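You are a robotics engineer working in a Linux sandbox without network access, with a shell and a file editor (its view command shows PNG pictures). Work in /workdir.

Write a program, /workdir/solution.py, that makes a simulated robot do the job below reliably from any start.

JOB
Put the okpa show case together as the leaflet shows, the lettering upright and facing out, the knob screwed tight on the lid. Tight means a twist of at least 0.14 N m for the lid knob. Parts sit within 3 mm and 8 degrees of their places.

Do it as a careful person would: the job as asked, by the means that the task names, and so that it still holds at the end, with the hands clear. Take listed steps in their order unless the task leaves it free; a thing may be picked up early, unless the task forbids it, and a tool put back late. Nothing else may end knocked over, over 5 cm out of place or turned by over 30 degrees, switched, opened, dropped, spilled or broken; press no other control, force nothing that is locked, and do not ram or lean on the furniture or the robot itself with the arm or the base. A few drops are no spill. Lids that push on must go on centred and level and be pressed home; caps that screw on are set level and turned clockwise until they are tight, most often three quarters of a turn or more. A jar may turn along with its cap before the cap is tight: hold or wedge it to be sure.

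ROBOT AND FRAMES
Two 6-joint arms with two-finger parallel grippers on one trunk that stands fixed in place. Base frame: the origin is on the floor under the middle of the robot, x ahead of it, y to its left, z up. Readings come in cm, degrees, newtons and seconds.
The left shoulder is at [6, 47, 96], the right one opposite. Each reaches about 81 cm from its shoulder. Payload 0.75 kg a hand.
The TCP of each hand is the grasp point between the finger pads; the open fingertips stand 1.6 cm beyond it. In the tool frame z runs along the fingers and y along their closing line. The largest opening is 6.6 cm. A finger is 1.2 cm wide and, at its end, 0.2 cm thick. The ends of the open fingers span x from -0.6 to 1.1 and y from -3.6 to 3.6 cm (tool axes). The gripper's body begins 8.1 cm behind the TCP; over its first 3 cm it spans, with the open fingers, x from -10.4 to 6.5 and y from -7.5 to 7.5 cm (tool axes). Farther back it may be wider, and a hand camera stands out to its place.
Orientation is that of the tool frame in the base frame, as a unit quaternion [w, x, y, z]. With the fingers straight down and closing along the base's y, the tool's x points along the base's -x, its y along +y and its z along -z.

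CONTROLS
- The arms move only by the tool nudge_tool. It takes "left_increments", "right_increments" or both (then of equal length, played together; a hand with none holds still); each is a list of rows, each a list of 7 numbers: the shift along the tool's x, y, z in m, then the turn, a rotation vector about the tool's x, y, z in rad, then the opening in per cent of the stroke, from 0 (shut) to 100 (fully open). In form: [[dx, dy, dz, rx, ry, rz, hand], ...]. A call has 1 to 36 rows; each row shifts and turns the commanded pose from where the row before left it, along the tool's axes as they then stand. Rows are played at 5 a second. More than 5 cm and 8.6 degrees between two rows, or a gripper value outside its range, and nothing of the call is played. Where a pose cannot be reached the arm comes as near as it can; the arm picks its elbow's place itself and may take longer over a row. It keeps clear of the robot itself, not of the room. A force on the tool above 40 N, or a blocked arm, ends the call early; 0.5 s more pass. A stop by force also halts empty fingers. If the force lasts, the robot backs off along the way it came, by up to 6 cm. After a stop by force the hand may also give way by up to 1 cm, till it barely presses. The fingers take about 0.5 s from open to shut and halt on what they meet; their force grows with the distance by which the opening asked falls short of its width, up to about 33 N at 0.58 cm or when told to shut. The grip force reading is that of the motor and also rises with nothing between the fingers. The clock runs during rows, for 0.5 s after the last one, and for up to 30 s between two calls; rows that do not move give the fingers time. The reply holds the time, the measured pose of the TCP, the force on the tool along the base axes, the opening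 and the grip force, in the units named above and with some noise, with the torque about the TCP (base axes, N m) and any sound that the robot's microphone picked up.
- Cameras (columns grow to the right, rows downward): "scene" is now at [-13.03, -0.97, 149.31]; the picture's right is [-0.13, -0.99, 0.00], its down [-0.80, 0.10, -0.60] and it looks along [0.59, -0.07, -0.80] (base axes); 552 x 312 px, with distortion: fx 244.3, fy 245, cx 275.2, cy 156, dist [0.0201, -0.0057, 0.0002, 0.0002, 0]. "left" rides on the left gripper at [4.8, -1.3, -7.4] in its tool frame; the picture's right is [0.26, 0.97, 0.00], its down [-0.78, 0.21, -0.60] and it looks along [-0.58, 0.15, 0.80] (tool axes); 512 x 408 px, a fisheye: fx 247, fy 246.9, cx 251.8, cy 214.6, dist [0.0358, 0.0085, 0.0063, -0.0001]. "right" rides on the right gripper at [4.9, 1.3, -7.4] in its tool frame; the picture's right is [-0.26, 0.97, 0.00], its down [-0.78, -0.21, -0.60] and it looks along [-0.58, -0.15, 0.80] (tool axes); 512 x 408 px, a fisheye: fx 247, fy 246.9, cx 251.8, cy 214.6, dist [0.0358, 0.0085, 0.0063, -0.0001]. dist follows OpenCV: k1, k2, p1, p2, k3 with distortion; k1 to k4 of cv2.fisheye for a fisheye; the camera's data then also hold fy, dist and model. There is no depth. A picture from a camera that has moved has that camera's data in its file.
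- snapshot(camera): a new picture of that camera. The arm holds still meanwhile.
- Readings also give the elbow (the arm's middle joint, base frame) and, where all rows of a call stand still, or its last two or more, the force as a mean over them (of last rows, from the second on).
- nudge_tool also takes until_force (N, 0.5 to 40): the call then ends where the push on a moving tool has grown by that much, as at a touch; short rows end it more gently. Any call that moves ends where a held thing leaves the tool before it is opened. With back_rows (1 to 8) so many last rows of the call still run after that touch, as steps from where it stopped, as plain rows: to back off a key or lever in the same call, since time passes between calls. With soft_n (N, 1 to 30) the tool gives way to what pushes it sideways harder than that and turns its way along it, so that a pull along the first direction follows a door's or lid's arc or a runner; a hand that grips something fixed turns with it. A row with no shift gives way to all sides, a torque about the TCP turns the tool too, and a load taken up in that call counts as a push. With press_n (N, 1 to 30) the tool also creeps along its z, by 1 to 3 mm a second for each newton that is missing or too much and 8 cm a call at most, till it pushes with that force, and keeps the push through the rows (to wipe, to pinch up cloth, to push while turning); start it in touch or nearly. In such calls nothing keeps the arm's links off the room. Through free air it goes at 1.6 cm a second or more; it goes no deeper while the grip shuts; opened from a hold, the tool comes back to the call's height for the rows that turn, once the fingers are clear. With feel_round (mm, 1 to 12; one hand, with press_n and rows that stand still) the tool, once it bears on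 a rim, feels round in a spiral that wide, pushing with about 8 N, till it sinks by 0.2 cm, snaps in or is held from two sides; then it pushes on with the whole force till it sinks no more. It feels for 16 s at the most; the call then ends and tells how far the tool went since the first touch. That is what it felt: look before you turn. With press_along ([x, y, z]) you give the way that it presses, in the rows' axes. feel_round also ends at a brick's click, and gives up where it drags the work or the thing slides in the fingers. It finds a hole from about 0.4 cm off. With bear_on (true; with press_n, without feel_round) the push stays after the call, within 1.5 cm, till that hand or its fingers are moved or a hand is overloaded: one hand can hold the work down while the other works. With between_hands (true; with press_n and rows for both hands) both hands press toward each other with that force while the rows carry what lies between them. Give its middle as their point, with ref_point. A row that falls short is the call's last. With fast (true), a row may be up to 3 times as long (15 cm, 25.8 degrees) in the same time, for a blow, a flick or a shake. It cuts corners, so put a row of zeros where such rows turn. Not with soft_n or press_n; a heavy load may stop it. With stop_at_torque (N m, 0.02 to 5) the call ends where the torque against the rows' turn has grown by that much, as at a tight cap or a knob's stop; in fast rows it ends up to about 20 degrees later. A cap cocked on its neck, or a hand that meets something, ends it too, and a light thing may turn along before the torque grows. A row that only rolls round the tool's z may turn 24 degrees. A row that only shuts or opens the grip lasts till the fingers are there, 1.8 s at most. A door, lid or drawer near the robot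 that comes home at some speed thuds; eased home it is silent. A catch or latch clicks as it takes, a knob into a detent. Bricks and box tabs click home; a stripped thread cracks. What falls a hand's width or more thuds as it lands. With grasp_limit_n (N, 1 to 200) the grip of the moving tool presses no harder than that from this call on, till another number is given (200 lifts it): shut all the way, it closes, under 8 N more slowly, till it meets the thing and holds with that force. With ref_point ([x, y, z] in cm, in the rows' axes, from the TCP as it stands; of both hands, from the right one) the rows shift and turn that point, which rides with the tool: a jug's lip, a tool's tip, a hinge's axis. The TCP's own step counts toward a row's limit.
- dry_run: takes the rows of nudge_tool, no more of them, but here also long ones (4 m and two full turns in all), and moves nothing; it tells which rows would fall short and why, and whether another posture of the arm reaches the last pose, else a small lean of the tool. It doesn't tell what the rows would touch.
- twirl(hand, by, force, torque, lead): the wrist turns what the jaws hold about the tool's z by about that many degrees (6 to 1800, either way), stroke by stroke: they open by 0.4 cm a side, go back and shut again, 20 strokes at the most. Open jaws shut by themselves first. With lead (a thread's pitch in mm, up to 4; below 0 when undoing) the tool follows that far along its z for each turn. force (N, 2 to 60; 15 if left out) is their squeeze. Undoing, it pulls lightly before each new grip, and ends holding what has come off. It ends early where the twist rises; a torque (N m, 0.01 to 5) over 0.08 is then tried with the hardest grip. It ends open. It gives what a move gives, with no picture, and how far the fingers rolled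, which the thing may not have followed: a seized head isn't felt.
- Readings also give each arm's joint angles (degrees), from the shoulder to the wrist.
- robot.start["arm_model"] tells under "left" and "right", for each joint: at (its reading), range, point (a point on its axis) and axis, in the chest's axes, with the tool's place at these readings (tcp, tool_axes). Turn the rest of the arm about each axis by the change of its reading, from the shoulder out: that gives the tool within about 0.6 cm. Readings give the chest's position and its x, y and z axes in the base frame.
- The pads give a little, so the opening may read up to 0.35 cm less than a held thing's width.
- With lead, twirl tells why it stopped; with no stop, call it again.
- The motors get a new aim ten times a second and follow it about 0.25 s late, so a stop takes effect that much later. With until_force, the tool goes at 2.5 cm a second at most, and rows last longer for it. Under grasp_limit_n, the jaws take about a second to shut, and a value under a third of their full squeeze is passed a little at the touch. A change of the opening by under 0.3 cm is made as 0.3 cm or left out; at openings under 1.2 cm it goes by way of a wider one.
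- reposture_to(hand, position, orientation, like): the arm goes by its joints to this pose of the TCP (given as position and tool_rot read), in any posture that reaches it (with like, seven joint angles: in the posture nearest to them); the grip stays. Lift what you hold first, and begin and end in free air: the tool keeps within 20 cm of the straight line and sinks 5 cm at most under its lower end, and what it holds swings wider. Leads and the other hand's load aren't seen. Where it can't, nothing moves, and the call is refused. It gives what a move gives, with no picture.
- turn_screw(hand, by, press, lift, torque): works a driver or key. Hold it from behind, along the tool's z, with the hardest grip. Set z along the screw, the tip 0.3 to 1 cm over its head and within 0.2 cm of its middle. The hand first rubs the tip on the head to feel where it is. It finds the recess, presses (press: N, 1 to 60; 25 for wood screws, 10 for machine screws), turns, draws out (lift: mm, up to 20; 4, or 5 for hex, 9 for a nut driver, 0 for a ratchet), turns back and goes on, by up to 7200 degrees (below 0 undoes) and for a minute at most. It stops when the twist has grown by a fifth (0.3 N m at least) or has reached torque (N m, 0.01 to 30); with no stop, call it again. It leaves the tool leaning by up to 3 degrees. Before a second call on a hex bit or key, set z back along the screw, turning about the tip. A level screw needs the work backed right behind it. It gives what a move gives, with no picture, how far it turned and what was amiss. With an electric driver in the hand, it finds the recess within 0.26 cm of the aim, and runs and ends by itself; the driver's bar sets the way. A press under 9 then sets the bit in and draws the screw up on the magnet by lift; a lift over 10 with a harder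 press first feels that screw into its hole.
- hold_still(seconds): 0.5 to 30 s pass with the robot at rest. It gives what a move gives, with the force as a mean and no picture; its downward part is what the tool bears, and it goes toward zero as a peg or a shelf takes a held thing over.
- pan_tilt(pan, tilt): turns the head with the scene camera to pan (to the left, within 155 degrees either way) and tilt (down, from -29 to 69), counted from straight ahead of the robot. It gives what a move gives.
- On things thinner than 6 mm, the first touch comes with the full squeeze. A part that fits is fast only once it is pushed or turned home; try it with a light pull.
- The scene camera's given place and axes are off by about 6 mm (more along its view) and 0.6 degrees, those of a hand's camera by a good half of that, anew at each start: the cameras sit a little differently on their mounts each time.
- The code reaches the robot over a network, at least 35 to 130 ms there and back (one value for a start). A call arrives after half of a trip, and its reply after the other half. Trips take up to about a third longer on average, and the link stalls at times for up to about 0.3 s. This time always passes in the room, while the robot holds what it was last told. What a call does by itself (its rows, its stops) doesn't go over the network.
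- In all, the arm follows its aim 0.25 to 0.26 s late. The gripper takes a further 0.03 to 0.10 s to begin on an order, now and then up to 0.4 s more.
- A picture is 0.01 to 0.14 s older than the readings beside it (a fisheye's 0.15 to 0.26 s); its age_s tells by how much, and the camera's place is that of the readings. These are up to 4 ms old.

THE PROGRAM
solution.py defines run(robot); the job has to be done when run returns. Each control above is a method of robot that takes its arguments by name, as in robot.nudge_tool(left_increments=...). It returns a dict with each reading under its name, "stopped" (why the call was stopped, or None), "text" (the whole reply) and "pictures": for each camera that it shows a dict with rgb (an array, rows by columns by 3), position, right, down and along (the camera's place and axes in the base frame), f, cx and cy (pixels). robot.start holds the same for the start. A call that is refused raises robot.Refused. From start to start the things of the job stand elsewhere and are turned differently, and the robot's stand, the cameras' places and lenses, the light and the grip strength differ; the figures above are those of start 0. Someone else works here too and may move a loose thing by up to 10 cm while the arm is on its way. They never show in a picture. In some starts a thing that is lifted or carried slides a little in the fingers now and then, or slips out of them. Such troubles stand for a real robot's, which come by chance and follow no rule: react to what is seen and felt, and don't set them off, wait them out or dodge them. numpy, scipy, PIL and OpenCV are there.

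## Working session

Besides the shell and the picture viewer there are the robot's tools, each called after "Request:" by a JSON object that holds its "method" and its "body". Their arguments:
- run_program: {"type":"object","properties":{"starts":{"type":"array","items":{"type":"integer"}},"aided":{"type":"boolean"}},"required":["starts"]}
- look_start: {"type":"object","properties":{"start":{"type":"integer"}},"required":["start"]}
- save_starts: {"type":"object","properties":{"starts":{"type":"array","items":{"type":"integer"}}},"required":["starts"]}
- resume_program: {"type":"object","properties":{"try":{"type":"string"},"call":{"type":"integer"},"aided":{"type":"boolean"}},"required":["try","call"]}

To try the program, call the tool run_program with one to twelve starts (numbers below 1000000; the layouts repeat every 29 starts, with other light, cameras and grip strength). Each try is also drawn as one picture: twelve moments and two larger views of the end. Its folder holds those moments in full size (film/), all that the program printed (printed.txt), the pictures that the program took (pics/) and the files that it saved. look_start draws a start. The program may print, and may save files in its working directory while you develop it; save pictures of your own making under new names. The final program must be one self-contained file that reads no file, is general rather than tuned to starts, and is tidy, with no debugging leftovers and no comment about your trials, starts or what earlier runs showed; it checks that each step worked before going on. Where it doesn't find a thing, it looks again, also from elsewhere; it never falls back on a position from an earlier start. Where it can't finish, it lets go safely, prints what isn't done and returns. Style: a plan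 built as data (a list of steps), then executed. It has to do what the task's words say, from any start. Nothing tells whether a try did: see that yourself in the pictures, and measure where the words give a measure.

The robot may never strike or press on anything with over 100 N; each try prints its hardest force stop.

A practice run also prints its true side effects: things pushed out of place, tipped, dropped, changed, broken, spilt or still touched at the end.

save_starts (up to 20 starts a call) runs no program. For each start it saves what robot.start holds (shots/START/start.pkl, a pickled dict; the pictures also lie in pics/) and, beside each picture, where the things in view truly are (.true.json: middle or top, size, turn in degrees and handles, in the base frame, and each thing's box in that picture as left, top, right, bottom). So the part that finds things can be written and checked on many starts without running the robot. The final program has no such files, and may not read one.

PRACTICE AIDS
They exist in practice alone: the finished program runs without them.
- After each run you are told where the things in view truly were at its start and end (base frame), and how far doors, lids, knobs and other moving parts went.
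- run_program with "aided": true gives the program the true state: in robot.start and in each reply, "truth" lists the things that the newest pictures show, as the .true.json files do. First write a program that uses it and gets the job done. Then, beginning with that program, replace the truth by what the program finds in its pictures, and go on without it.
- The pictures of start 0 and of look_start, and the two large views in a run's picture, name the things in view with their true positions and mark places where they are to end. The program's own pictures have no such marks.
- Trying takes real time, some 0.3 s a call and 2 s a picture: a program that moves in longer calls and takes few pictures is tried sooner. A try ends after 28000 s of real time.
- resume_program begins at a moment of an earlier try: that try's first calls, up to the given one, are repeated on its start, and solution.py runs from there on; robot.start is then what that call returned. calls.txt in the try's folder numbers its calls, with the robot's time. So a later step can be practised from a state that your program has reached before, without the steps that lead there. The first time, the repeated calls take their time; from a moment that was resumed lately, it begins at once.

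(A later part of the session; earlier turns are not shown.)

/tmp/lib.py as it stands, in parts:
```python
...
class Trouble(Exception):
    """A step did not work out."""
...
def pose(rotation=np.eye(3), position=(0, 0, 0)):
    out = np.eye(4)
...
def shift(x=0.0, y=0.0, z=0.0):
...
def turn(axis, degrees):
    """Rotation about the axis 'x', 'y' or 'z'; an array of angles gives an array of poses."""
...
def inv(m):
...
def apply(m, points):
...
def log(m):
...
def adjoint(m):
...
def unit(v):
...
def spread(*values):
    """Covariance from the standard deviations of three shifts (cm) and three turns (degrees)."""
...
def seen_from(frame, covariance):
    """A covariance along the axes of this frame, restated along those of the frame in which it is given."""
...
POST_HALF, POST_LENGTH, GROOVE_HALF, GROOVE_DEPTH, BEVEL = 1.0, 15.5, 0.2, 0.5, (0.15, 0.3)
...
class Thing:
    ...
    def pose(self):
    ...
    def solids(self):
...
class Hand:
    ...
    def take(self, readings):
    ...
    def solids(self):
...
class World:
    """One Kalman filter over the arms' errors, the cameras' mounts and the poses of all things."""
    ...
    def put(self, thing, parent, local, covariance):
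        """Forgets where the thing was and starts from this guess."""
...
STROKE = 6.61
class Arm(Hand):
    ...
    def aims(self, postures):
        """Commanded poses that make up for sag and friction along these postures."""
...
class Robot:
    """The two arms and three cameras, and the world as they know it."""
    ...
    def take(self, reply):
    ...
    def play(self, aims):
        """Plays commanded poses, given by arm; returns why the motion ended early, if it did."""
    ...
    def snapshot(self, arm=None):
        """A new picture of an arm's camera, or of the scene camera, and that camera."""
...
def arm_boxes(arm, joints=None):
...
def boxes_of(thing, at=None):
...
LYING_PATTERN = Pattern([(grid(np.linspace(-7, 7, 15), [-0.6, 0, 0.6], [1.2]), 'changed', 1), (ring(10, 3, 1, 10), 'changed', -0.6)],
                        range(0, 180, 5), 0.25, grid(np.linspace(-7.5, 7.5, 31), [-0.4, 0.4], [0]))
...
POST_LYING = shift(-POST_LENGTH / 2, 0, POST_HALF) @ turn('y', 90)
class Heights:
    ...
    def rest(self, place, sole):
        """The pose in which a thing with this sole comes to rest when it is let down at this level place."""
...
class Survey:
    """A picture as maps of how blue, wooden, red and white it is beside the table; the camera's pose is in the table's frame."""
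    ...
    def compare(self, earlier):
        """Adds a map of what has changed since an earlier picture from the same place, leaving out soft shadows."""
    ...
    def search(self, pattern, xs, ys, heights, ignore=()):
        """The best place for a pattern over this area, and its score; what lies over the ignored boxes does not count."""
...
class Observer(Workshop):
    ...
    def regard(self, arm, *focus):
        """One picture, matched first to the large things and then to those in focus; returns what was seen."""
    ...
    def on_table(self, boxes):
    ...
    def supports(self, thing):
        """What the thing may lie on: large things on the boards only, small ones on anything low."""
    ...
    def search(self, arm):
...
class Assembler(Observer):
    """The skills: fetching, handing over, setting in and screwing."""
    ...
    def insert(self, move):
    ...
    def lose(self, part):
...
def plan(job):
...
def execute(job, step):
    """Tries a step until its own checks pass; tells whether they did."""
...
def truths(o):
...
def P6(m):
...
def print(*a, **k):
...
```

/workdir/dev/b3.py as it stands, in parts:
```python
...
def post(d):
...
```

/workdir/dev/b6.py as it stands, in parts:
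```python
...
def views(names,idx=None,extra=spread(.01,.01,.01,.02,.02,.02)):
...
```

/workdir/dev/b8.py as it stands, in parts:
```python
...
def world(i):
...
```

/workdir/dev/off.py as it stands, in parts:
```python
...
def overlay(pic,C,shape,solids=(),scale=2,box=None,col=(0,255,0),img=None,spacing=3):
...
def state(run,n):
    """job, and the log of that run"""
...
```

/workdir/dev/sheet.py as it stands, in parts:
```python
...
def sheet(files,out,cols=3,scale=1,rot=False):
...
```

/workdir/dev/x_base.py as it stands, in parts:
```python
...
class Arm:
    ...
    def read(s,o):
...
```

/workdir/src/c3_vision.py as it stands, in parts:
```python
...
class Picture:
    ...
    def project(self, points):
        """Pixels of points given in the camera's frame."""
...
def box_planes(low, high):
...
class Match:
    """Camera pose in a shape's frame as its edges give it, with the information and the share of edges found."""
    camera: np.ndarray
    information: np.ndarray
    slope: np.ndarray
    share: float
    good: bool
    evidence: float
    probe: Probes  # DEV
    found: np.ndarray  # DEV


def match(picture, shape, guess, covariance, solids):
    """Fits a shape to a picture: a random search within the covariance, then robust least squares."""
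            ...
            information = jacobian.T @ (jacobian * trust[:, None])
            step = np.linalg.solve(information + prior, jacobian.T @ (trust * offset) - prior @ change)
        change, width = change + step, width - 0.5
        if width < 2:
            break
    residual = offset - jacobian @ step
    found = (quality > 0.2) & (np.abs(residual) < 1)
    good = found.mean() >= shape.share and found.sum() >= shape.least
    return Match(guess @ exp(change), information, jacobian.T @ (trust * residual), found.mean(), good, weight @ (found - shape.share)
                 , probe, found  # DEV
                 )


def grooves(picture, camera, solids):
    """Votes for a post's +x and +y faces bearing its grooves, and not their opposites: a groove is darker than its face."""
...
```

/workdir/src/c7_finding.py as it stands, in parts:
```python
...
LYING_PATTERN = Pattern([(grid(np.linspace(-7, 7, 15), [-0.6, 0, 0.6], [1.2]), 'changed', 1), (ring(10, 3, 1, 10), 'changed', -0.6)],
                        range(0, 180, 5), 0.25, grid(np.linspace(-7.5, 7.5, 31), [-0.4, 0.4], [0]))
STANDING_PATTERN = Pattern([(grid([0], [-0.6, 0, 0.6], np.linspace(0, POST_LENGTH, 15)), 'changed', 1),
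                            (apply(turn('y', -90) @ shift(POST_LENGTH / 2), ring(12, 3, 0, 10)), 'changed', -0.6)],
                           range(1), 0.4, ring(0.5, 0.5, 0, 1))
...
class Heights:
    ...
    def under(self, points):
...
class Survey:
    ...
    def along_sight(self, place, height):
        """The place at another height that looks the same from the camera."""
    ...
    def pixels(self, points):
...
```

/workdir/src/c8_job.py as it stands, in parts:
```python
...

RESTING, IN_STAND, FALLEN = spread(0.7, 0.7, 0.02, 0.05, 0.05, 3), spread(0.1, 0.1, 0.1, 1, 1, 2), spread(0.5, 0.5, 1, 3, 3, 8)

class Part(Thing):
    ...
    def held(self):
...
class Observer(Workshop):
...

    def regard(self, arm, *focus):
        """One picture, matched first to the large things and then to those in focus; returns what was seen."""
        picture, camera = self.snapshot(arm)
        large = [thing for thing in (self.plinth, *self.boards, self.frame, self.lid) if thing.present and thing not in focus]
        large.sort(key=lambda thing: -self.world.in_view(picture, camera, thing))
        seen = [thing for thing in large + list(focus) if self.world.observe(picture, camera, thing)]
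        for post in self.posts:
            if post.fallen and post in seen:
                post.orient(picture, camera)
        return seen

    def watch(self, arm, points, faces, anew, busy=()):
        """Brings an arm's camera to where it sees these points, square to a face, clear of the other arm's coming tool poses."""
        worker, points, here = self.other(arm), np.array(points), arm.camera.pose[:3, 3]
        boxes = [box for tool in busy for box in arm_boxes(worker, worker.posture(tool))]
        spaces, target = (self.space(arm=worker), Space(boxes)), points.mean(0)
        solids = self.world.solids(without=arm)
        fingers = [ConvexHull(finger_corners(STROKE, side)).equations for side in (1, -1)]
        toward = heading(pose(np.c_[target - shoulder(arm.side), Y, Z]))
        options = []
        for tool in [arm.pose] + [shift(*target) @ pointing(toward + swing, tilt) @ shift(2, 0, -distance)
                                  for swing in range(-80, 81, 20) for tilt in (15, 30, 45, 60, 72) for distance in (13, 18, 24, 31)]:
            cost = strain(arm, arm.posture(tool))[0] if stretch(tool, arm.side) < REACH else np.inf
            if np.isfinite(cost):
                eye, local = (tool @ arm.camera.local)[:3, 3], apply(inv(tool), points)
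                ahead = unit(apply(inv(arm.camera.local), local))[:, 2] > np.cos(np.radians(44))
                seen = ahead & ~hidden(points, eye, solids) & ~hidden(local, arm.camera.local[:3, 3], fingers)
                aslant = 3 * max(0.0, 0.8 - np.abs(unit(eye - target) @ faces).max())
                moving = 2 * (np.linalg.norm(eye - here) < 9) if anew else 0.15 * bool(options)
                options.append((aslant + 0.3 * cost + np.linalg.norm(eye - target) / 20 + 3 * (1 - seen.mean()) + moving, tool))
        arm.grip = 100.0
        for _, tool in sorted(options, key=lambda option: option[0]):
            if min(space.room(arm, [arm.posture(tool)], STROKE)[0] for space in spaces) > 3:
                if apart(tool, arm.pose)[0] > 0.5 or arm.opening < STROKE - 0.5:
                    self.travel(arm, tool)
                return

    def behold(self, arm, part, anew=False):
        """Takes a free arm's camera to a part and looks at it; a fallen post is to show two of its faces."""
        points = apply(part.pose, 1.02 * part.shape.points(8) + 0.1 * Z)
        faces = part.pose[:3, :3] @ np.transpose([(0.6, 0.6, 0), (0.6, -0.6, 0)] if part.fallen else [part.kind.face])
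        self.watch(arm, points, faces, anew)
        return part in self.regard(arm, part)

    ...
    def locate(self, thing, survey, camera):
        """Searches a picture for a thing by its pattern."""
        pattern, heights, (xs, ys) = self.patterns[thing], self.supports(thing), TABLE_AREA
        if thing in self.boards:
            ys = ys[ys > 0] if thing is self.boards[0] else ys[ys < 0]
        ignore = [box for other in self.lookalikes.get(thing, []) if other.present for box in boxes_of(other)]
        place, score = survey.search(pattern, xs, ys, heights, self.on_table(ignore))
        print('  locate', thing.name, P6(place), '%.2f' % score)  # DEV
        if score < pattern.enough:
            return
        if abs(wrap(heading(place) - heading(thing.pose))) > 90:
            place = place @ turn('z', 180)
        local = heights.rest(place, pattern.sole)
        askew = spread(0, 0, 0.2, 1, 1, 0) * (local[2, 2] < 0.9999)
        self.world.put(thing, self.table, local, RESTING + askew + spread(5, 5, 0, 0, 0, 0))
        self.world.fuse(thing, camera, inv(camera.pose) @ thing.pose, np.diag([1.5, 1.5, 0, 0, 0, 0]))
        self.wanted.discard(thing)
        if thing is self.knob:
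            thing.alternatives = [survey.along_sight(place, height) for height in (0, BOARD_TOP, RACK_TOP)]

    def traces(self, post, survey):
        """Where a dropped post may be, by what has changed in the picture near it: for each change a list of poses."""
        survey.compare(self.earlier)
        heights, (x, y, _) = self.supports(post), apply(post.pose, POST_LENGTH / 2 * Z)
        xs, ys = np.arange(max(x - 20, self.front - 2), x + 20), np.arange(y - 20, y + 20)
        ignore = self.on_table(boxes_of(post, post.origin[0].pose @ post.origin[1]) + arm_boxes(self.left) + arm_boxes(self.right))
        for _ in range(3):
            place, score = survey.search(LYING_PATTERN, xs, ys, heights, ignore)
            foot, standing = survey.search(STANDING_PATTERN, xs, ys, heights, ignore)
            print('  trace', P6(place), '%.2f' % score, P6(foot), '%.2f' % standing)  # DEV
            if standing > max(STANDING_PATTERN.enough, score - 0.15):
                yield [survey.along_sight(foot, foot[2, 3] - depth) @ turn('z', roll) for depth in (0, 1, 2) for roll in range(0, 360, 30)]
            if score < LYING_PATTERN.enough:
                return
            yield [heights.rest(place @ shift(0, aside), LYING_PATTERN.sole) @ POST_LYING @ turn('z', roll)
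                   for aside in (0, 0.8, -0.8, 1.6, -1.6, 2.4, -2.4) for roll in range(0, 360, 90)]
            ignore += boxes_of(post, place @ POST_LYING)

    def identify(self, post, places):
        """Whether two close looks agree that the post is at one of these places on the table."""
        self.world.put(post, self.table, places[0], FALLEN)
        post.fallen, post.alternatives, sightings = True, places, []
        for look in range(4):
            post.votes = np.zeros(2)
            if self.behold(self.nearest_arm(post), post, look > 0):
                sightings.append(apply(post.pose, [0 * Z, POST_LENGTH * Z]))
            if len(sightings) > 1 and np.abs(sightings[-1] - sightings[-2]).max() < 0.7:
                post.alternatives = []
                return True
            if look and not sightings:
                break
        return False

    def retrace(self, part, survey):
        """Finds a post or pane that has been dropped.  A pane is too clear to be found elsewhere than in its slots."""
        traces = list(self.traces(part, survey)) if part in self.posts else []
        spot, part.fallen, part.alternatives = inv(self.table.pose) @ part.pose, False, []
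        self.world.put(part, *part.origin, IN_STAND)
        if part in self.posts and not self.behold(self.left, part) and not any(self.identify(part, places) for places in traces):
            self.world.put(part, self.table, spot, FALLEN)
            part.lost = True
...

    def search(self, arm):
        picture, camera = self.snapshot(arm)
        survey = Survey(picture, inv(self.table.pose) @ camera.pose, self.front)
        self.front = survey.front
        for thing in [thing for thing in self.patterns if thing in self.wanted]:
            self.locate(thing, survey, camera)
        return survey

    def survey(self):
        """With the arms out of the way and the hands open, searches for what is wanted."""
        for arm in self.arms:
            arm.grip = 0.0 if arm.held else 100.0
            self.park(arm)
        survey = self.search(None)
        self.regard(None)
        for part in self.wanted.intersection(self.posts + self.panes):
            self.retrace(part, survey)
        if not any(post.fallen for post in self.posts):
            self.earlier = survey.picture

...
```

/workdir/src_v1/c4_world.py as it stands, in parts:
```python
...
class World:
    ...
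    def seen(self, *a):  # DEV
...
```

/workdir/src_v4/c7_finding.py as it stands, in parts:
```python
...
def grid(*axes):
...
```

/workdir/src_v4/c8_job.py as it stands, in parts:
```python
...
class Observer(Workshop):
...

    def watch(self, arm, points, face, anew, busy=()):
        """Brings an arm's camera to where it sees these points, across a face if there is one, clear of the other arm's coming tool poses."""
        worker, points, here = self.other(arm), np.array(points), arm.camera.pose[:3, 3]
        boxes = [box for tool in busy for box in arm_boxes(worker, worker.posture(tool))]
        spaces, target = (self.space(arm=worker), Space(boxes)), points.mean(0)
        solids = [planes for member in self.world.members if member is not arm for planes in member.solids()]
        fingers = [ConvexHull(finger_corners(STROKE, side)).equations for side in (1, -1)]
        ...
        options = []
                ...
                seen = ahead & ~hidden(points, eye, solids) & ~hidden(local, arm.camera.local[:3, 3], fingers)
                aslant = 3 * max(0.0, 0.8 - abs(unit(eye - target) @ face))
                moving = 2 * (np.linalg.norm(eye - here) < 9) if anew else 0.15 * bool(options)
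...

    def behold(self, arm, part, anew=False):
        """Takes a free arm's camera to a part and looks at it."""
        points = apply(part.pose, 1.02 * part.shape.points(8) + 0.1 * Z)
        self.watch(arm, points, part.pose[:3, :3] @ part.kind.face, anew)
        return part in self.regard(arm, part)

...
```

View /workdir/pics/a.png

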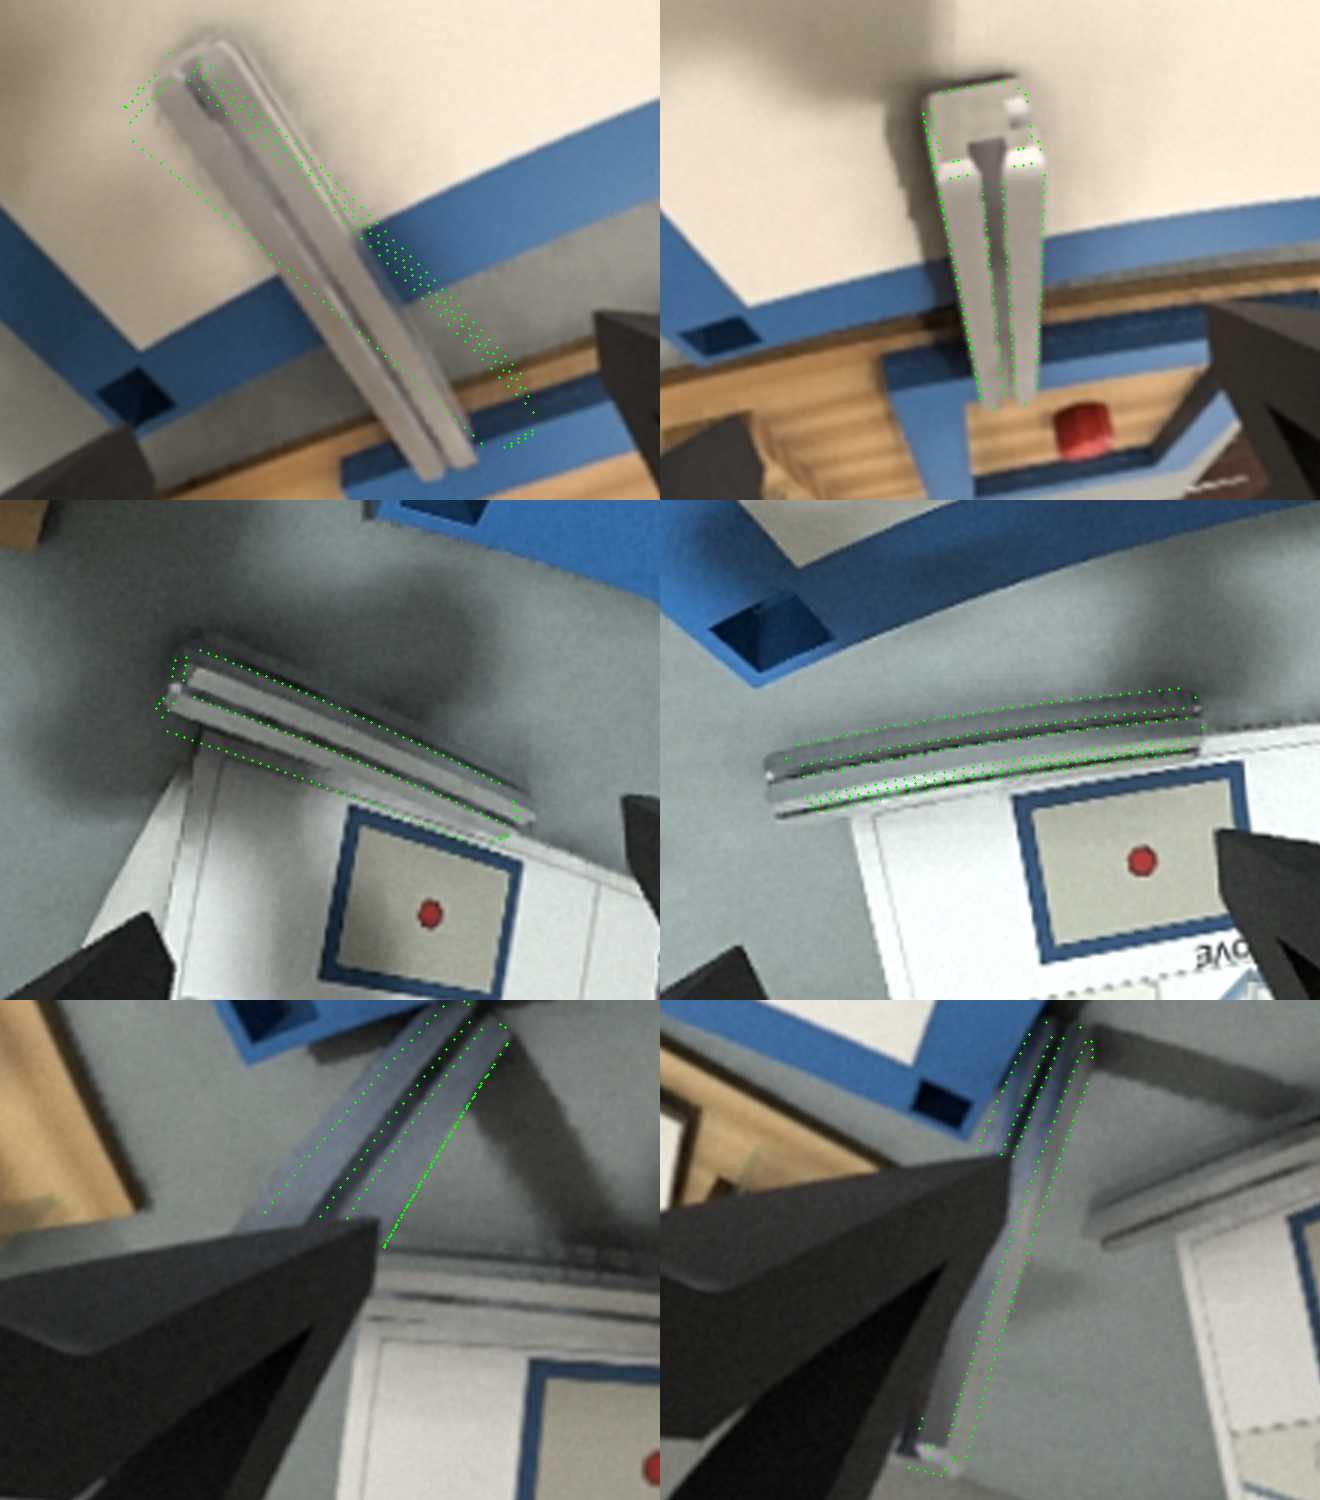

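```bash
cd /workdir && python3 - <<'P'
def sub(f,a,b,n=1):
    s=open(f).read();assert s.count(a)>=1,(f,a);assert n==0 or s.count(a)==n,(f,a,s.count(a));open(f,'w').write(s.replace(a,b))
f='src/c3_vision.py'
sub(f,'''    evidence: float
''','''    evidence: float
    strength: float
''')
sub(f,'''weight @ (found - shape.share)
''','''weight @ (found - shape.share),
                 weight @ (found * quality - 0.3)
''')
P
cat > dev/r2.py <<'P'
"""offline: joint fits"""
import sys;sys.path.insert(0,'/workdir/dev')
from off import *
import time
lib.VERBOSE=0;World.seen=World.jumped=lambda *a:None
lib.print=lambda *a:None
def pin(shape,views,at,cov):
    ev=np.zeros(3)
    for pic,cam,sol in views:
        eye=inv(at)@cam;so=[p@at for p in sol]
        fit=match(pic,shape,eye,seen_from(inv(eye),cov),so+[box_planes(*b) for b in shape.screens])
        if fit is not None:
            at=cam@inv(fit.camera);A=adjoint(inv(fit.camera));cov=np.linalg.inv(np.linalg.inv(cov)+A.T@fit.information@A)+spread(.1,.1,.1,.3,.3,.3)
            ev+=[fit.evidence,fit.strength,grooves(pic,fit.camera,so).sum()]
    return ev,at
IMS=[]
for spec in sys.argv[1:]:
    run,n=spec.split(':');n=int(n);j,log=state(run,n);print('==',spec)
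    for p in j.parts: p.votes=np.zeros(2)
    arm=[a for a in j.arms if a.held][0];post=arm.held;arm.held=None;j.lose(post)
    T=[(t['centre'],t['yaw'],t['tilt']) for t in truths(log[n][2]) if 'corner post' in t['name'] and (t['tilt']>10 or t['centre'][2]<82.2)];print(T)
    k=n+1;first=True;views=[]
    while len(views)<2:
        name,kw,o=log[k]
        if name!='snapshot': j.take(o)
        elif kw['camera']=='scene':
            if first:
                sv=Survey(Picture(o['pictures']['scene']),inv(j.table.pose)@j.scene_camera.pose,j.front);first=False
                sv.compare(j.earlier);H=j.supports(post);x,y,_=apply(post.pose,7.75*Z);ig=j.on_table(boxes_of(post,post.origin[0].pose@post.origin[1])+arm_boxes(j.left)+arm_boxes(j.right))
                place,sc=sv.search(LYING_PATTERN,np.arange(max(x-20,j.front-2),x+20),np.arange(y-20,y+20),H,ig);print(P6(place),sc)
        else:
            a=j.left if kw['camera']=='left' else j.right;pic=Picture(o['pictures'][a.name]);j.snapshot=lambda arm=None:(pic,a.camera)
            j.regard(a);views.append((pic,inv(j.table.pose)@a.camera.pose,j.world.solids(j.table.pose)))
        k+=1
    t=time.time();R=[]
    for aside in (0,1,-1,2,-2):
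        for yaw in (0,8,-8):
            lv=H.rest(place@shift(0,aside)@turn('z',yaw),LYING_PATTERN.sole)
            for roll in (0,90,180,270):
                ax=POST_LYING@turn('z',roll);R.append(pin(post.shape,views,lv@ax,seen_from(inv(ax),spread(1,.5,.12,4,1,4))))
    print('%.0fs'%(time.time()-t))
    for nm,w in(('ev',[1,0,0]),('str',[0,1,0]),('str+g',[0,1,3])):
        for ev,at in sorted(R,key=lambda r:-r[0]@w)[:3]: print(nm,ev,apply(at,[0,0,7.75]),at[:3,2],at[:3,0]+at[:3,1])
    at=max(R,key=lambda r:r[0]@[0,1,3])[1]
    for pic,cam,sol in views:
        C=inv(at)@cam;im=overlay(pic,C,post.shape,[p@at for p in sol]+[box_planes(*b) for b in post.shape.screens],3);uv=pic.project(apply(inv(C),[[0,0,0],[0,0,15.5]]))*3;c=np.clip(uv.mean(0),(330,250),(1536-330,1224-250)).astype(int)
        IMS.append(im[c[1]-250:c[1]+250,c[0]-330:c[0]+330])
sheet(IMS,'/workdir/pics/a.png',2,.8)
P
export OMP_NUM_THREADS=1; python3 dev/r2.py 022_start1:45 022_start9:45 022_start3:45 022_start3:66
```

```text
== 022_start1:45
[([39.9, 0.8, 77.7], 178.0, 92)]
[ 39.     0.3    2.65   0.     0.   102.1 ] 0.9052869
9s
ev [40.12 24.43  2.  ] [39.63  0.31  3.59] [ 0.04  1.   -0.  ] [ 0.97 -0.04  1.03]
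ev [40.03 24.31  2.  ] [39.63  0.29  3.61] [ 0.04  1.   -0.01] [ 0.97 -0.04  1.03]
ev [39.93 22.12  2.  ] [39.62  0.28  3.61] [ 0.04  1.   -0.01] [-1.02  0.05  0.97]
str [40.12 24.43  2.  ] [39.63  0.31  3.59] [ 0.04  1.   -0.  ] [ 0.97 -0.04  1.03]
str [40.03 24.31  2.  ] [39.63  0.29  3.61] [ 0.04  1.   -0.01] [ 0.97 -0.04  1.03]
str [39.43 23.85  2.  ] [39.63  0.28  3.61] [ 0.04  1.   -0.01] [ 0.97 -0.04  1.03]
str+g [40.12 24.43  2.  ] [39.63  0.31  3.59] [ 0.04  1.   -0.  ] [ 0.97 -0.04  1.03]
str+g [40.03 24.31  2.  ] [39.63  0.29  3.61] [ 0.04  1.   -0.01] [ 0.97 -0.04  1.03]
str+g [39.43 23.85  2.  ] [39.63  0.28  3.61] [ 0.04  1.   -0.01] [ 0.97 -0.04  1.03]
== 022_start9:45
[([61.8, 6.7, 75.0], 170.0, 90)]
[60.05  6.76  0.    0.    0.   84.4 ] 0.91942835
8s
ev [39.91 25.12  4.  ] [61.66  6.42  1.02] [ 0.11  0.99 -0.  ] [-0.98  0.11  1.02]
ev [39.91 25.12  4.  ] [61.68  6.43  1.01] [ 0.11  0.99 -0.  ] [-0.98  0.11  1.02]
ev [39.91 25.11  4.  ] [61.64  6.42  1.03] [ 0.11  0.99 -0.  ] [-0.98  0.11  1.02]
str [39.91 25.15  4.  ] [61.72  6.44  0.99] [ 0.11  0.99 -0.  ] [-0.98  0.11  1.01]
str [39.91 25.12  4.  ] [61.69  6.43  1.  ] [ 0.11  0.99 -0.  ] [-0.98  0.11  1.02]
str [39.91 25.12  4.  ] [61.68  6.43  1.01] [ 0.11  0.99 -0.  ] [-0.98  0.11  1.02]
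str+g [39.91 25.15  4.  ] [61.72  6.44  0.99] [ 0.11  0.99 -0.  ] [-0.98  0.11  1.01]
str+g [39.91 25.12  4.  ] [61.69  6.43  1.  ] [ 0.11  0.99 -0.  ] [-0.98  0.11  1.02]
str+g [39.91 25.12  4.  ] [61.68  6.43  1.01] [ 0.11  0.99 -0.  ] [-0.98  0.11  1.02]
== 022_start3:45
[([26.8, 5.1, 75.6], -103.0, 97)]
[ 28.5    4.94   0.     0.     0.   167.1 ] 0.8222924
11s
ev [42.75 29.52  4.  ] [26.78  5.13  1.53] [-0.96  0.23 -0.13] [-0.36 -0.98  0.96]
ev [42.66 29.08  4.  ] [26.78  5.12  1.53] [-0.96  0.23 -0.13] [-0.36 -0.98  0.96]
ev [37.68 24.4   0.  ] [26.79  5.13  1.54] [-0.96  0.23 -0.13] [-0.09 -0.97 -1.03]
str [42.75 29.52  4.  ] [26.78  5.13  1.53] [-0.96  0.23 -0.13] [-0.36 -0.98  0.96]
str [42.66 29.08  4.  ] [26.78  5.12  1.53] [-0.96  0.23 -0.13] [-0.36 -0.98  0.96]
str [37.68 24.4   0.  ] [26.79  5.13  1.54] [-0.96  0.23 -0.13] [-0.09 -0.97 -1.03]
str+g [42.75 29.52  4.  ] [26.78  5.13  1.53] [-0.96  0.23 -0.13] [-0.36 -0.98  0.96]
str+g [42.66 29.08  4.  ] [26.78  5.12  1.53] [-0.96  0.23 -0.13] [-0.36 -0.98  0.96]
str+g [37.68 24.4   0.  ] [26.79  5.13  1.54] [-0.96  0.23 -0.13] [-0.09 -0.97 -1.03]
== 022_start3:66
[([26.8, 5.1, 75.6], -103.0, 97), ([41.1, 12.5, 77.1], 57.0, 99)]
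[ 42.59  10.31   0.9    0.     0.   175.9 ] 0.8198393
11s
ev [0. 0. 0.] [42.45  8.32  3.68] [-1.   -0.07 -0.  ] [-0.07  1.   -1.  ]
ev [-0.02 -3.02  1.  ] [40.15 11.46  2.68] [-0.97 -0.21 -0.15] [ 0.36 -1.03 -0.89]
ev [-2.16 -3.78  3.  ] [40.29  9.58  2.8 ] [-0.98  0.07 -0.19] [ 0.14 -0.95 -1.04]
str [0. 0. 0.] [42.45  8.32  3.68] [-1.   -0.07 -0.  ] [-0.07  1.   -1.  ]
str [-0.02 -3.02  1.  ] [40.15 11.46  2.68] [-0.97 -0.21 -0.15] [ 0.36 -1.03 -0.89]
str [-2.16 -3.78  3.  ] [40.29  9.58  2.8 ] [-0.98  0.07 -0.19] [ 0.14 -0.95 -1.04]
str+g [-2.16 -3.78  3.  ] [40.29  9.58  2.8 ] [-0.98  0.07 -0.19] [ 0.14 -0.95 -1.04]
str+g [-12.84 -10.33   4.  ] [41.57  8.53  3.52] [-1.   -0.06  0.01] [ 0.05 -1.03 -0.97]
str+g [-11.51 -10.81   4.  ] [43.81 10.8   3.61] [-0.99 -0.15  0.01] [ 0.15 -0.99 -1.  ]
```

View /workdir/pics/a.png

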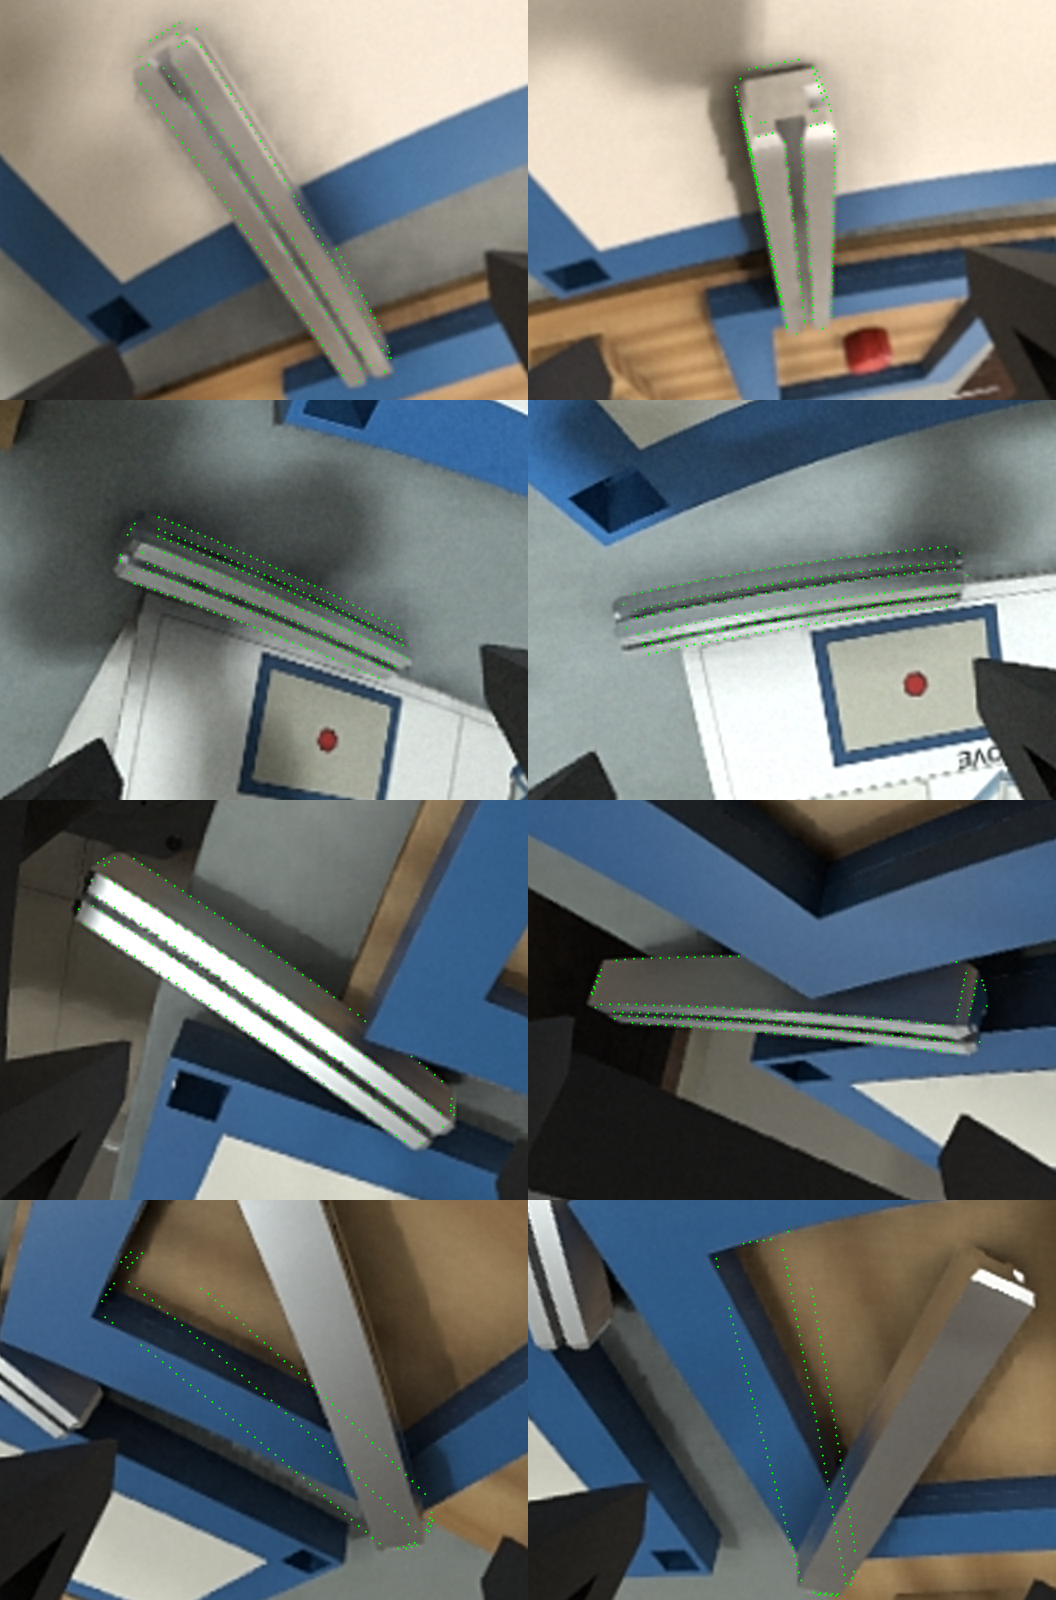

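```bash
cd /workdir && python3 - <<'P'
def sub(f,a,b,n=1):
    s=open(f).read();assert s.count(a)>=1,(f,a);assert n==0 or s.count(a)==n,(f,a,s.count(a));open(f,'w').write(s.replace(a,b))
f='src/c3_vision.py'
sub(f,'''    strength: float
''','')
sub(f,''',
                 weight @ (found * quality - 0.3)
''','\n')
s=open(f).read().rstrip('\n')+'''


def pin_down(shape, views, at, covariance):
    """Fits a post to several views (picture, camera pose, solids) in turn; returns the evidence, the pose and the grooves' votes."""
    evidence, votes = 0.0, np.zeros(2)
    for picture, camera, solids in views:
        eye, solids = inv(at) @ camera, [planes @ at for planes in solids]
        fit = match(picture, shape, eye, seen_from(inv(eye), covariance), solids + [box_planes(*box) for box in shape.screens])
        if fit is not None:
            at, carry = camera @ inv(fit.camera), adjoint(inv(fit.camera))
            covariance = np.linalg.inv(np.linalg.inv(covariance) + carry.T @ fit.information @ carry) + spread(0.1, 0.1, 0.1, 0.3, 0.3, 0.3)
            evidence, votes = evidence + fit.evidence, votes + grooves(picture, fit.camera, solids)
        if evidence < -3:
            break
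    return evidence + votes.sum(), at, votes


'''
open(f,'w').write(s)
f='src/c7_finding.py'
s=open(f).read()
a=s.index('    def search(self')
s=s[:a]+'''    def search(self, pattern, xs, ys, heights, ignore=(), count=1):
        """The best places for a pattern over this area, of different headings, with their scores; the ignored boxes do not count."""
        mask = self.mask(ignore)
        maps = {tint: (self.maps[tint] * mask).astype(np.float32) for _, tint, _ in pattern.patches}

        def rate(options):
            places = turn('z', options[:, 2])
            places[:, :2, 3] = options[:, :2]
            places[:, 2, 3] = np.percentile(heights.under(apply(places, pattern.sole)), 65, axis=1)
            scores = 0
            for points, tint, weight in pattern.patches:
                points = apply(places, points)
                columns, rows = np.moveaxis(self.pixels(points).astype(np.float32), -1, 0)
                scores += weight * (cv2.remap(maps[tint], columns, rows, cv2.INTER_LINEAR) * (points[..., 0] > self.front)).mean(1)
            return options[scores.argmax()], places[scores.argmax()], scores.max()

        best, *others = sorted((rate(grid(xs, ys, [yaw])) for yaw in pattern.headings), key=lambda result: -result[2])
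        for step in (0.5, 0.2):
            steps = step * np.arange(-3, 4)
            best = rate(best[0] + grid(steps, steps, 3 * steps * (len(pattern.headings) > 1)))
        return [(place, score) for _, place, score in [best] + others[:count - 1] if score >= pattern.enough]


'''
s=s.replace("range(0, 180, 5), 0.25, grid(np.linspace(-7.5","range(0, 180, 9), 0.25, grid(np.linspace(-7.5")
open(f,'w').write(s)
f='src/c8_job.py'
sub(f,'''        place, score = survey.search(pattern, xs, ys, heights, self.on_table(ignore))
        print('  locate', thing.name, P6(place), '%.2f' % score)  # DEV
        if score < pattern.enough:
            return
''','''        found = survey.search(pattern, xs, ys, heights, self.on_table(ignore))
        print('  locate', thing.name, [(P6(place), '%.2f' % score) for place, score in found])  # DEV
        if not found:
            return
        place = found[0][0]
''')
sub(f,'spread(0.5, 0.5, 1, 3, 3, 8)','spread(0.2, 0.2, 0.3, 1, 1, 3)')
s=open(f).read()
a=s.index('    def traces(self');b=s.index('    def search(self')
s=s[:a]+'''    def traces(self, post, survey):
        """For each change in the picture near where a post was dropped, the poses that it may have there and their spreads."""
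        survey.compare(self.earlier)
        heights, (x, y, _) = self.supports(post), apply(post.pose, POST_LENGTH / 2 * Z)
        xs, ys = np.arange(max(x - 20, self.front - 2), x + 20), np.arange(y - 20, y + 20)
        ignore = self.on_table(boxes_of(post, post.origin[0].pose @ post.origin[1]) + arm_boxes(self.left) + arm_boxes(self.right))
        sides, traces = POST_LYING @ turn('z', np.arange(0, 360, 90)), []
        while len(traces) < 3 and (lying := survey.search(LYING_PATTERN, xs, ys, heights, ignore, 7)):
            print('  trace', *['%s %.2f' % (P6(place)[[0, 1, 2, 5]], score) for place, score in lying])  # DEV
            rests = [heights.rest(place @ shift(0, aside), LYING_PATTERN.sole) for place, _ in lying for aside in (0, 1, -1, 2, -2)]
            starts = [(rest @ side, seen_from(inv(side), spread(1, 0.5, 0.12, 4, 1, 4))) for rest in rests for side in sides]
            for foot, _ in survey.search(STANDING_PATTERN, xs, ys, heights, ignore):
                starts += [(survey.along_sight(foot, foot[2, 3] - depth) @ turn('z', roll), spread(0.7, 0.7, 0.3, 1, 1, 10))
                           for depth in (0, SOCKET_DEPTH) for roll in range(0, 360, 20)]
            traces.append(starts)
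            ignore += boxes_of(post, rests[0] @ POST_LYING)
        return traces

    def identify(self, post, starts):
        """Looks from three sides whether the post is near one of these poses on the table."""
        likeliest, views = self.table.pose @ starts[0][0], []
        ends = np.vstack([apply(self.table.pose @ at, [0.2 * Z, POST_LENGTH * Z]) for at, _ in starts[::8]])
        arm = self.left if ends[:, 1].mean() > 0 else self.right
        for face in ((-1, 0, 0), (-0.7, 0.7, 0), (-0.7, -0.7, 0)):
            self.watch(arm, ends, 0.85 * likeliest[:3, :3] @ face, bool(views))
            picture, camera = self.snapshot(arm)
            self.recognise(picture, camera)
            views.append((picture, inv(self.table.pose) @ camera.pose, self.world.solids(self.table.pose)))
        evidence, at, votes = max((pin_down(post.shape, views, *start) for start in starts), key=lambda fit: fit[0])
        print('  pinned %.1f' % evidence, apply(at, [0, 0, 7.75]), at[:3, 2], votes, [(t['centre'], t['yaw'], t['tilt']) for t in truths(self.link.last) if 'corner' in t['name'] and (t['tilt'] > 3 or abs(t['centre'][2] - 82.5) > 0.25)])  # DEV
        if evidence > 20:
            self.world.put(post, self.table, at, FALLEN)
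            post.fallen, post.votes = True, votes
        return evidence > 20

    def retrace(self, part, survey):
        """Finds a post or pane that has been dropped.  A pane is too clear to be found elsewhere than in its slots."""
        traces, spot = self.traces(part, survey) if part in self.posts else [], inv(self.table.pose) @ part.pose
        self.world.put(part, *part.origin, IN_STAND)
        part.fallen, part.rise = False, part.kind.stand_depth
        if part in self.posts and not self.behold(self.left, part):
            part.parent, part.local, part.lost = self.table, spot, True
            if not any(self.identify(part, starts) for starts in traces):
                raise Trouble('the post that was dropped is not to be found')
        self.wanted.discard(part)

'''+s[b:]
open(f,'w').write(s)
sub(f,'''    def regard(self, arm, *focus):
        """One picture, matched first to the large things and then to those in focus; returns what was seen."""
        picture, camera = self.snapshot(arm)
''','''    def regard(self, arm, *focus):
        return self.recognise(*self.snapshot(arm), *focus)

    def recognise(self, picture, camera, *focus):
        """Matches a picture first to the large things and then to those in focus; returns what was seen."""
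''')
sub(f,'''        """Takes a free arm's camera to a part and looks at it; a fallen post is to show two of its faces."""
        points = apply(part.pose, 1.02 * part.shape.points(8) + 0.1 * Z)
        faces = part.pose[:3, :3] @ np.transpose([(0.6, 0.6, 0), (0.6, -0.6, 0)] if part.fallen else [part.kind.face])
        self.watch(arm, points, faces, anew)
''','''        """Takes a free arm's camera to a part and looks at it."""
        points = apply(part.pose, 1.02 * part.shape.points(8) + 0.1 * Z)
        self.watch(arm, points, part.pose[:3, :3] @ part.kind.face, anew)
''')
sub(f,'points, faces, anew, busy','points, face, anew, busy')
sub(f,'np.abs(unit(eye - target) @ faces).max())','abs(unit(eye - target) @ face))')
sub(f,'square to a face, clear','square to a face if there is one, clear')
sub(f,'''        survey = self.search(None)
        self.regard(None)
        for part in''','''        survey = self.search(None)
        for part in''')
sub(f,'''            self.locate(thing, survey, camera)
        return survey
''','''            self.locate(thing, survey, camera)
        self.recognise(picture, camera)
        return survey
''')
P
cat > dev/z1.py <<'P'
def arm_drops(job, kinds):
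    rng = np.random.default_rng(int(abs(job.left.read[0, 3]) * 1000))
    follow = Robot.follow
    def dropping(self, paths):
        arm, postures = next(iter(paths.items()))
        stack = [f.name for f in traceback.extract_stack()]
        if arm.held and 'drive' in stack and 'set_back' not in stack and 'watch' not in stack and arm.held.name in kinds and not hasattr(arm.held, 'dropped') and len(postures) > 6 and ('hand_over' not in stack or rng.random() < .5):
            arm.held.dropped = True
            k = int(rng.uniform(0.2, 1.0) * len(postures)); aims = arm.aims(postures)
            self.play({arm: aims[:k]})
            print('DROP', len(LINK.log), arm.held.name, P6(arm.held.pose))
            arm.grip = 100 * (arm.held.kind.width + 1.0) / STROKE; self.play({arm: aims[k:k + 3] or [arm.aim]})
            arm.grip = 0.0; self.play({arm: [arm.aim] * 4})
            raise Trouble('dropped for practice')
        return follow(self, paths)
    Robot.follow = dropping
def main(link):
    job = Assembler(link)
    arm_drops(job, KINDS)
    for s in [s for s in plan(job) if 'pane' not in s.task and 'tight' not in s.task][:STEPS]:
        s.attempts = min(s.attempts, 4)
        if not execute(job, s):
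            builtins.print('FAILED', s.task)
            if 'post' not in s.task or 'frame' in s.task: break
            bad = [p for p in job.posts if p.seat is None and (p.held or p.fallen or p.lost or p in job.wanted or p.parent is job.plinth)]
            if any(p.held for p in bad) or not bad: break
            for p in bad: p.seat = shift(z=50); job.wanted.discard(p); p.fallen = False; p.lost = True
P
cat > /tmp/k.py <<'P'
KINDS, STEPS = ('post',), 6
P
./build.sh dev/z1.py /tmp/k.py
cat > dev/r1.py <<'P'
import sys;sys.path.insert(0,'/workdir/dev')
from off import *
import time
lib.VERBOSE=0;World.seen=World.jumped=lambda *a:None
lib.print=print
for spec in sys.argv[1:]:
    run,n=spec.split(':');n=int(n);j,log=state(run,n);print('==',spec)
    for p in j.parts: p.votes=np.zeros(2)
    arm=[a for a in j.arms if a.held][0];post=arm.held;arm.held=None;j.lose(post)
    k=n+1;first=True;views=[]
    while len(views)<2:
        name,kw,o=log[k]
        if name!='snapshot': j.take(o)
        elif kw['camera']=='scene':
            if first:
                sv=Survey(Picture(o['pictures']['scene']),inv(j.table.pose)@j.scene_camera.pose,j.front);first=False;TR=j.traces(post,sv)
        else:
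            a=j.left if kw['camera']=='left' else j.right;pic=Picture(o['pictures'][a.name]);j.recognise(pic,a.camera);views.append((pic,inv(j.table.pose)@a.camera.pose,j.world.solids(j.table.pose)))
        k+=1
    t=time.time();ev,at,v=max((pin_down(post.shape,views,*s) for s in TR[0]),key=lambda f:f[0]);print(ev,apply(at,7.75*Z),at[:3,2],v,time.time()-t)
P
export OMP_NUM_THREADS=1; python3 dev/r1.py 022_start3:66 022_start9:66 022_start7:45 | cut -c1-250
```

```text
== 022_start3:66
  trace [41.29 10.51  0.9   4.2 ] 0.82 [ 40.79  11.31   0.9  153.  ] 0.79 [ 40.79  11.31   0.9  144.  ] 0.78 [ 41.79  11.31   0.9  162.  ] 0.78 [ 42.79  10.31   0.9  171.  ] 0.78 [40.79 11.31  0.9   9.  ] 0.75 [ 39.79  12.31   0.9  135.  ] 0.70
  trace [ 28.59   5.01   0.   167.1 ] 0.83 [ 28.79   5.31   0.   171.  ] 0.77 [31.79  5.31  0.9   9.  ] 0.76 [31.79  4.31  0.9  18.  ] 0.76 [29.79  4.31  0.    0.  ] 0.75 [ 28.79   5.31   0.   153.  ] 0.74 [30.79  4.31  2.57 27.  ] 0.66
  trace [ 39.39  14.51   0.9  167.7 ] 0.67 [56.79 20.31  2.69 63.  ] 0.64 [41.79  7.31  2.68  9.  ] 0.63 [ 36.79  15.31   0.9  162.  ] 0.61 [56.79 20.31  2.69 54.  ] 0.60 [38.79 13.31  0.9   0.  ] 0.60 [55.79 18.31  2.69 72.  ] 0.59
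34.50834949364362 [41.32 12.53  2.93] [-0.83  0.54 -0.16] [1. 2.] 24.78533935546875
== 022_start9:66
  trace [58.43  9.55  0.   38.7 ] 0.91 [58.13  8.85  0.   45.  ] 0.86 [ 62.13   7.85   0.   171.  ] 0.82 [62.13  7.85  0.    0.  ] 0.80 [59.13  9.85  0.   27.  ] 0.79 [58.13  8.85  0.   54.  ] 0.76 [ 63.13   7.85   0.   162.  ] 0.74
  trace [63.13  4.55  0.   36.3 ] 0.74 [63.13  4.85  0.   27.  ] 0.70 [62.13  3.85  0.   45.  ] 0.69 [63.13  4.85  0.   18.  ] 0.63 [62.13  3.85  0.   54.  ] 0.62 [62.13  4.85  0.   63.  ] 0.59 [ 67.13   6.85   0.   171.  ] 0.57
15.193916943259051 [53.94  6.31  7.83] [-0.02 -0.02  1.  ] [1. 2.] 19.657097816467285
== 022_start7:45
  trace [63.19 42.11  0.9  38.4 ] 0.74 [68.69 38.61  0.   27.  ] 0.71 [60.69 40.61  2.69 45.  ] 0.66 [60.69 41.61  0.9  18.  ] 0.64 [65.69 42.61  0.   90.  ] 0.59 [ 63.69  39.61   0.9  171.  ] 0.58 [ 59.69  38.61   2.69 144.  ] 0.58
  trace [68.69 38.41  0.   27.6 ] 0.75 [67.69 38.61  0.   18.  ] 0.67 [70.69 39.61  0.   36.  ] 0.59 [67.69 39.61  0.   45.  ] 0.49 [67.69 38.61  0.    9.  ] 0.47 [58.69 42.61  2.69 54.  ] 0.43 [65.69 37.61  0.    0.  ] 0.37
  trace [59.59 43.51  2.69 48.  ] 0.48 [58.69 42.61  2.69 54.  ] 0.43 [58.69 43.61  2.69 63.  ] 0.34 [72.69 43.61  0.   18.  ] 0.33 [72.69 43.61  0.   27.  ] 0.33 [60.69 44.61  2.07 36.  ] 0.30 [74.69 44.61  0.    9.  ] 0.29
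38.85635878233133 [63.84 40.84  3.07] [-0.95 -0.12  0.28] [2. 2.] 19.05111575126648
```

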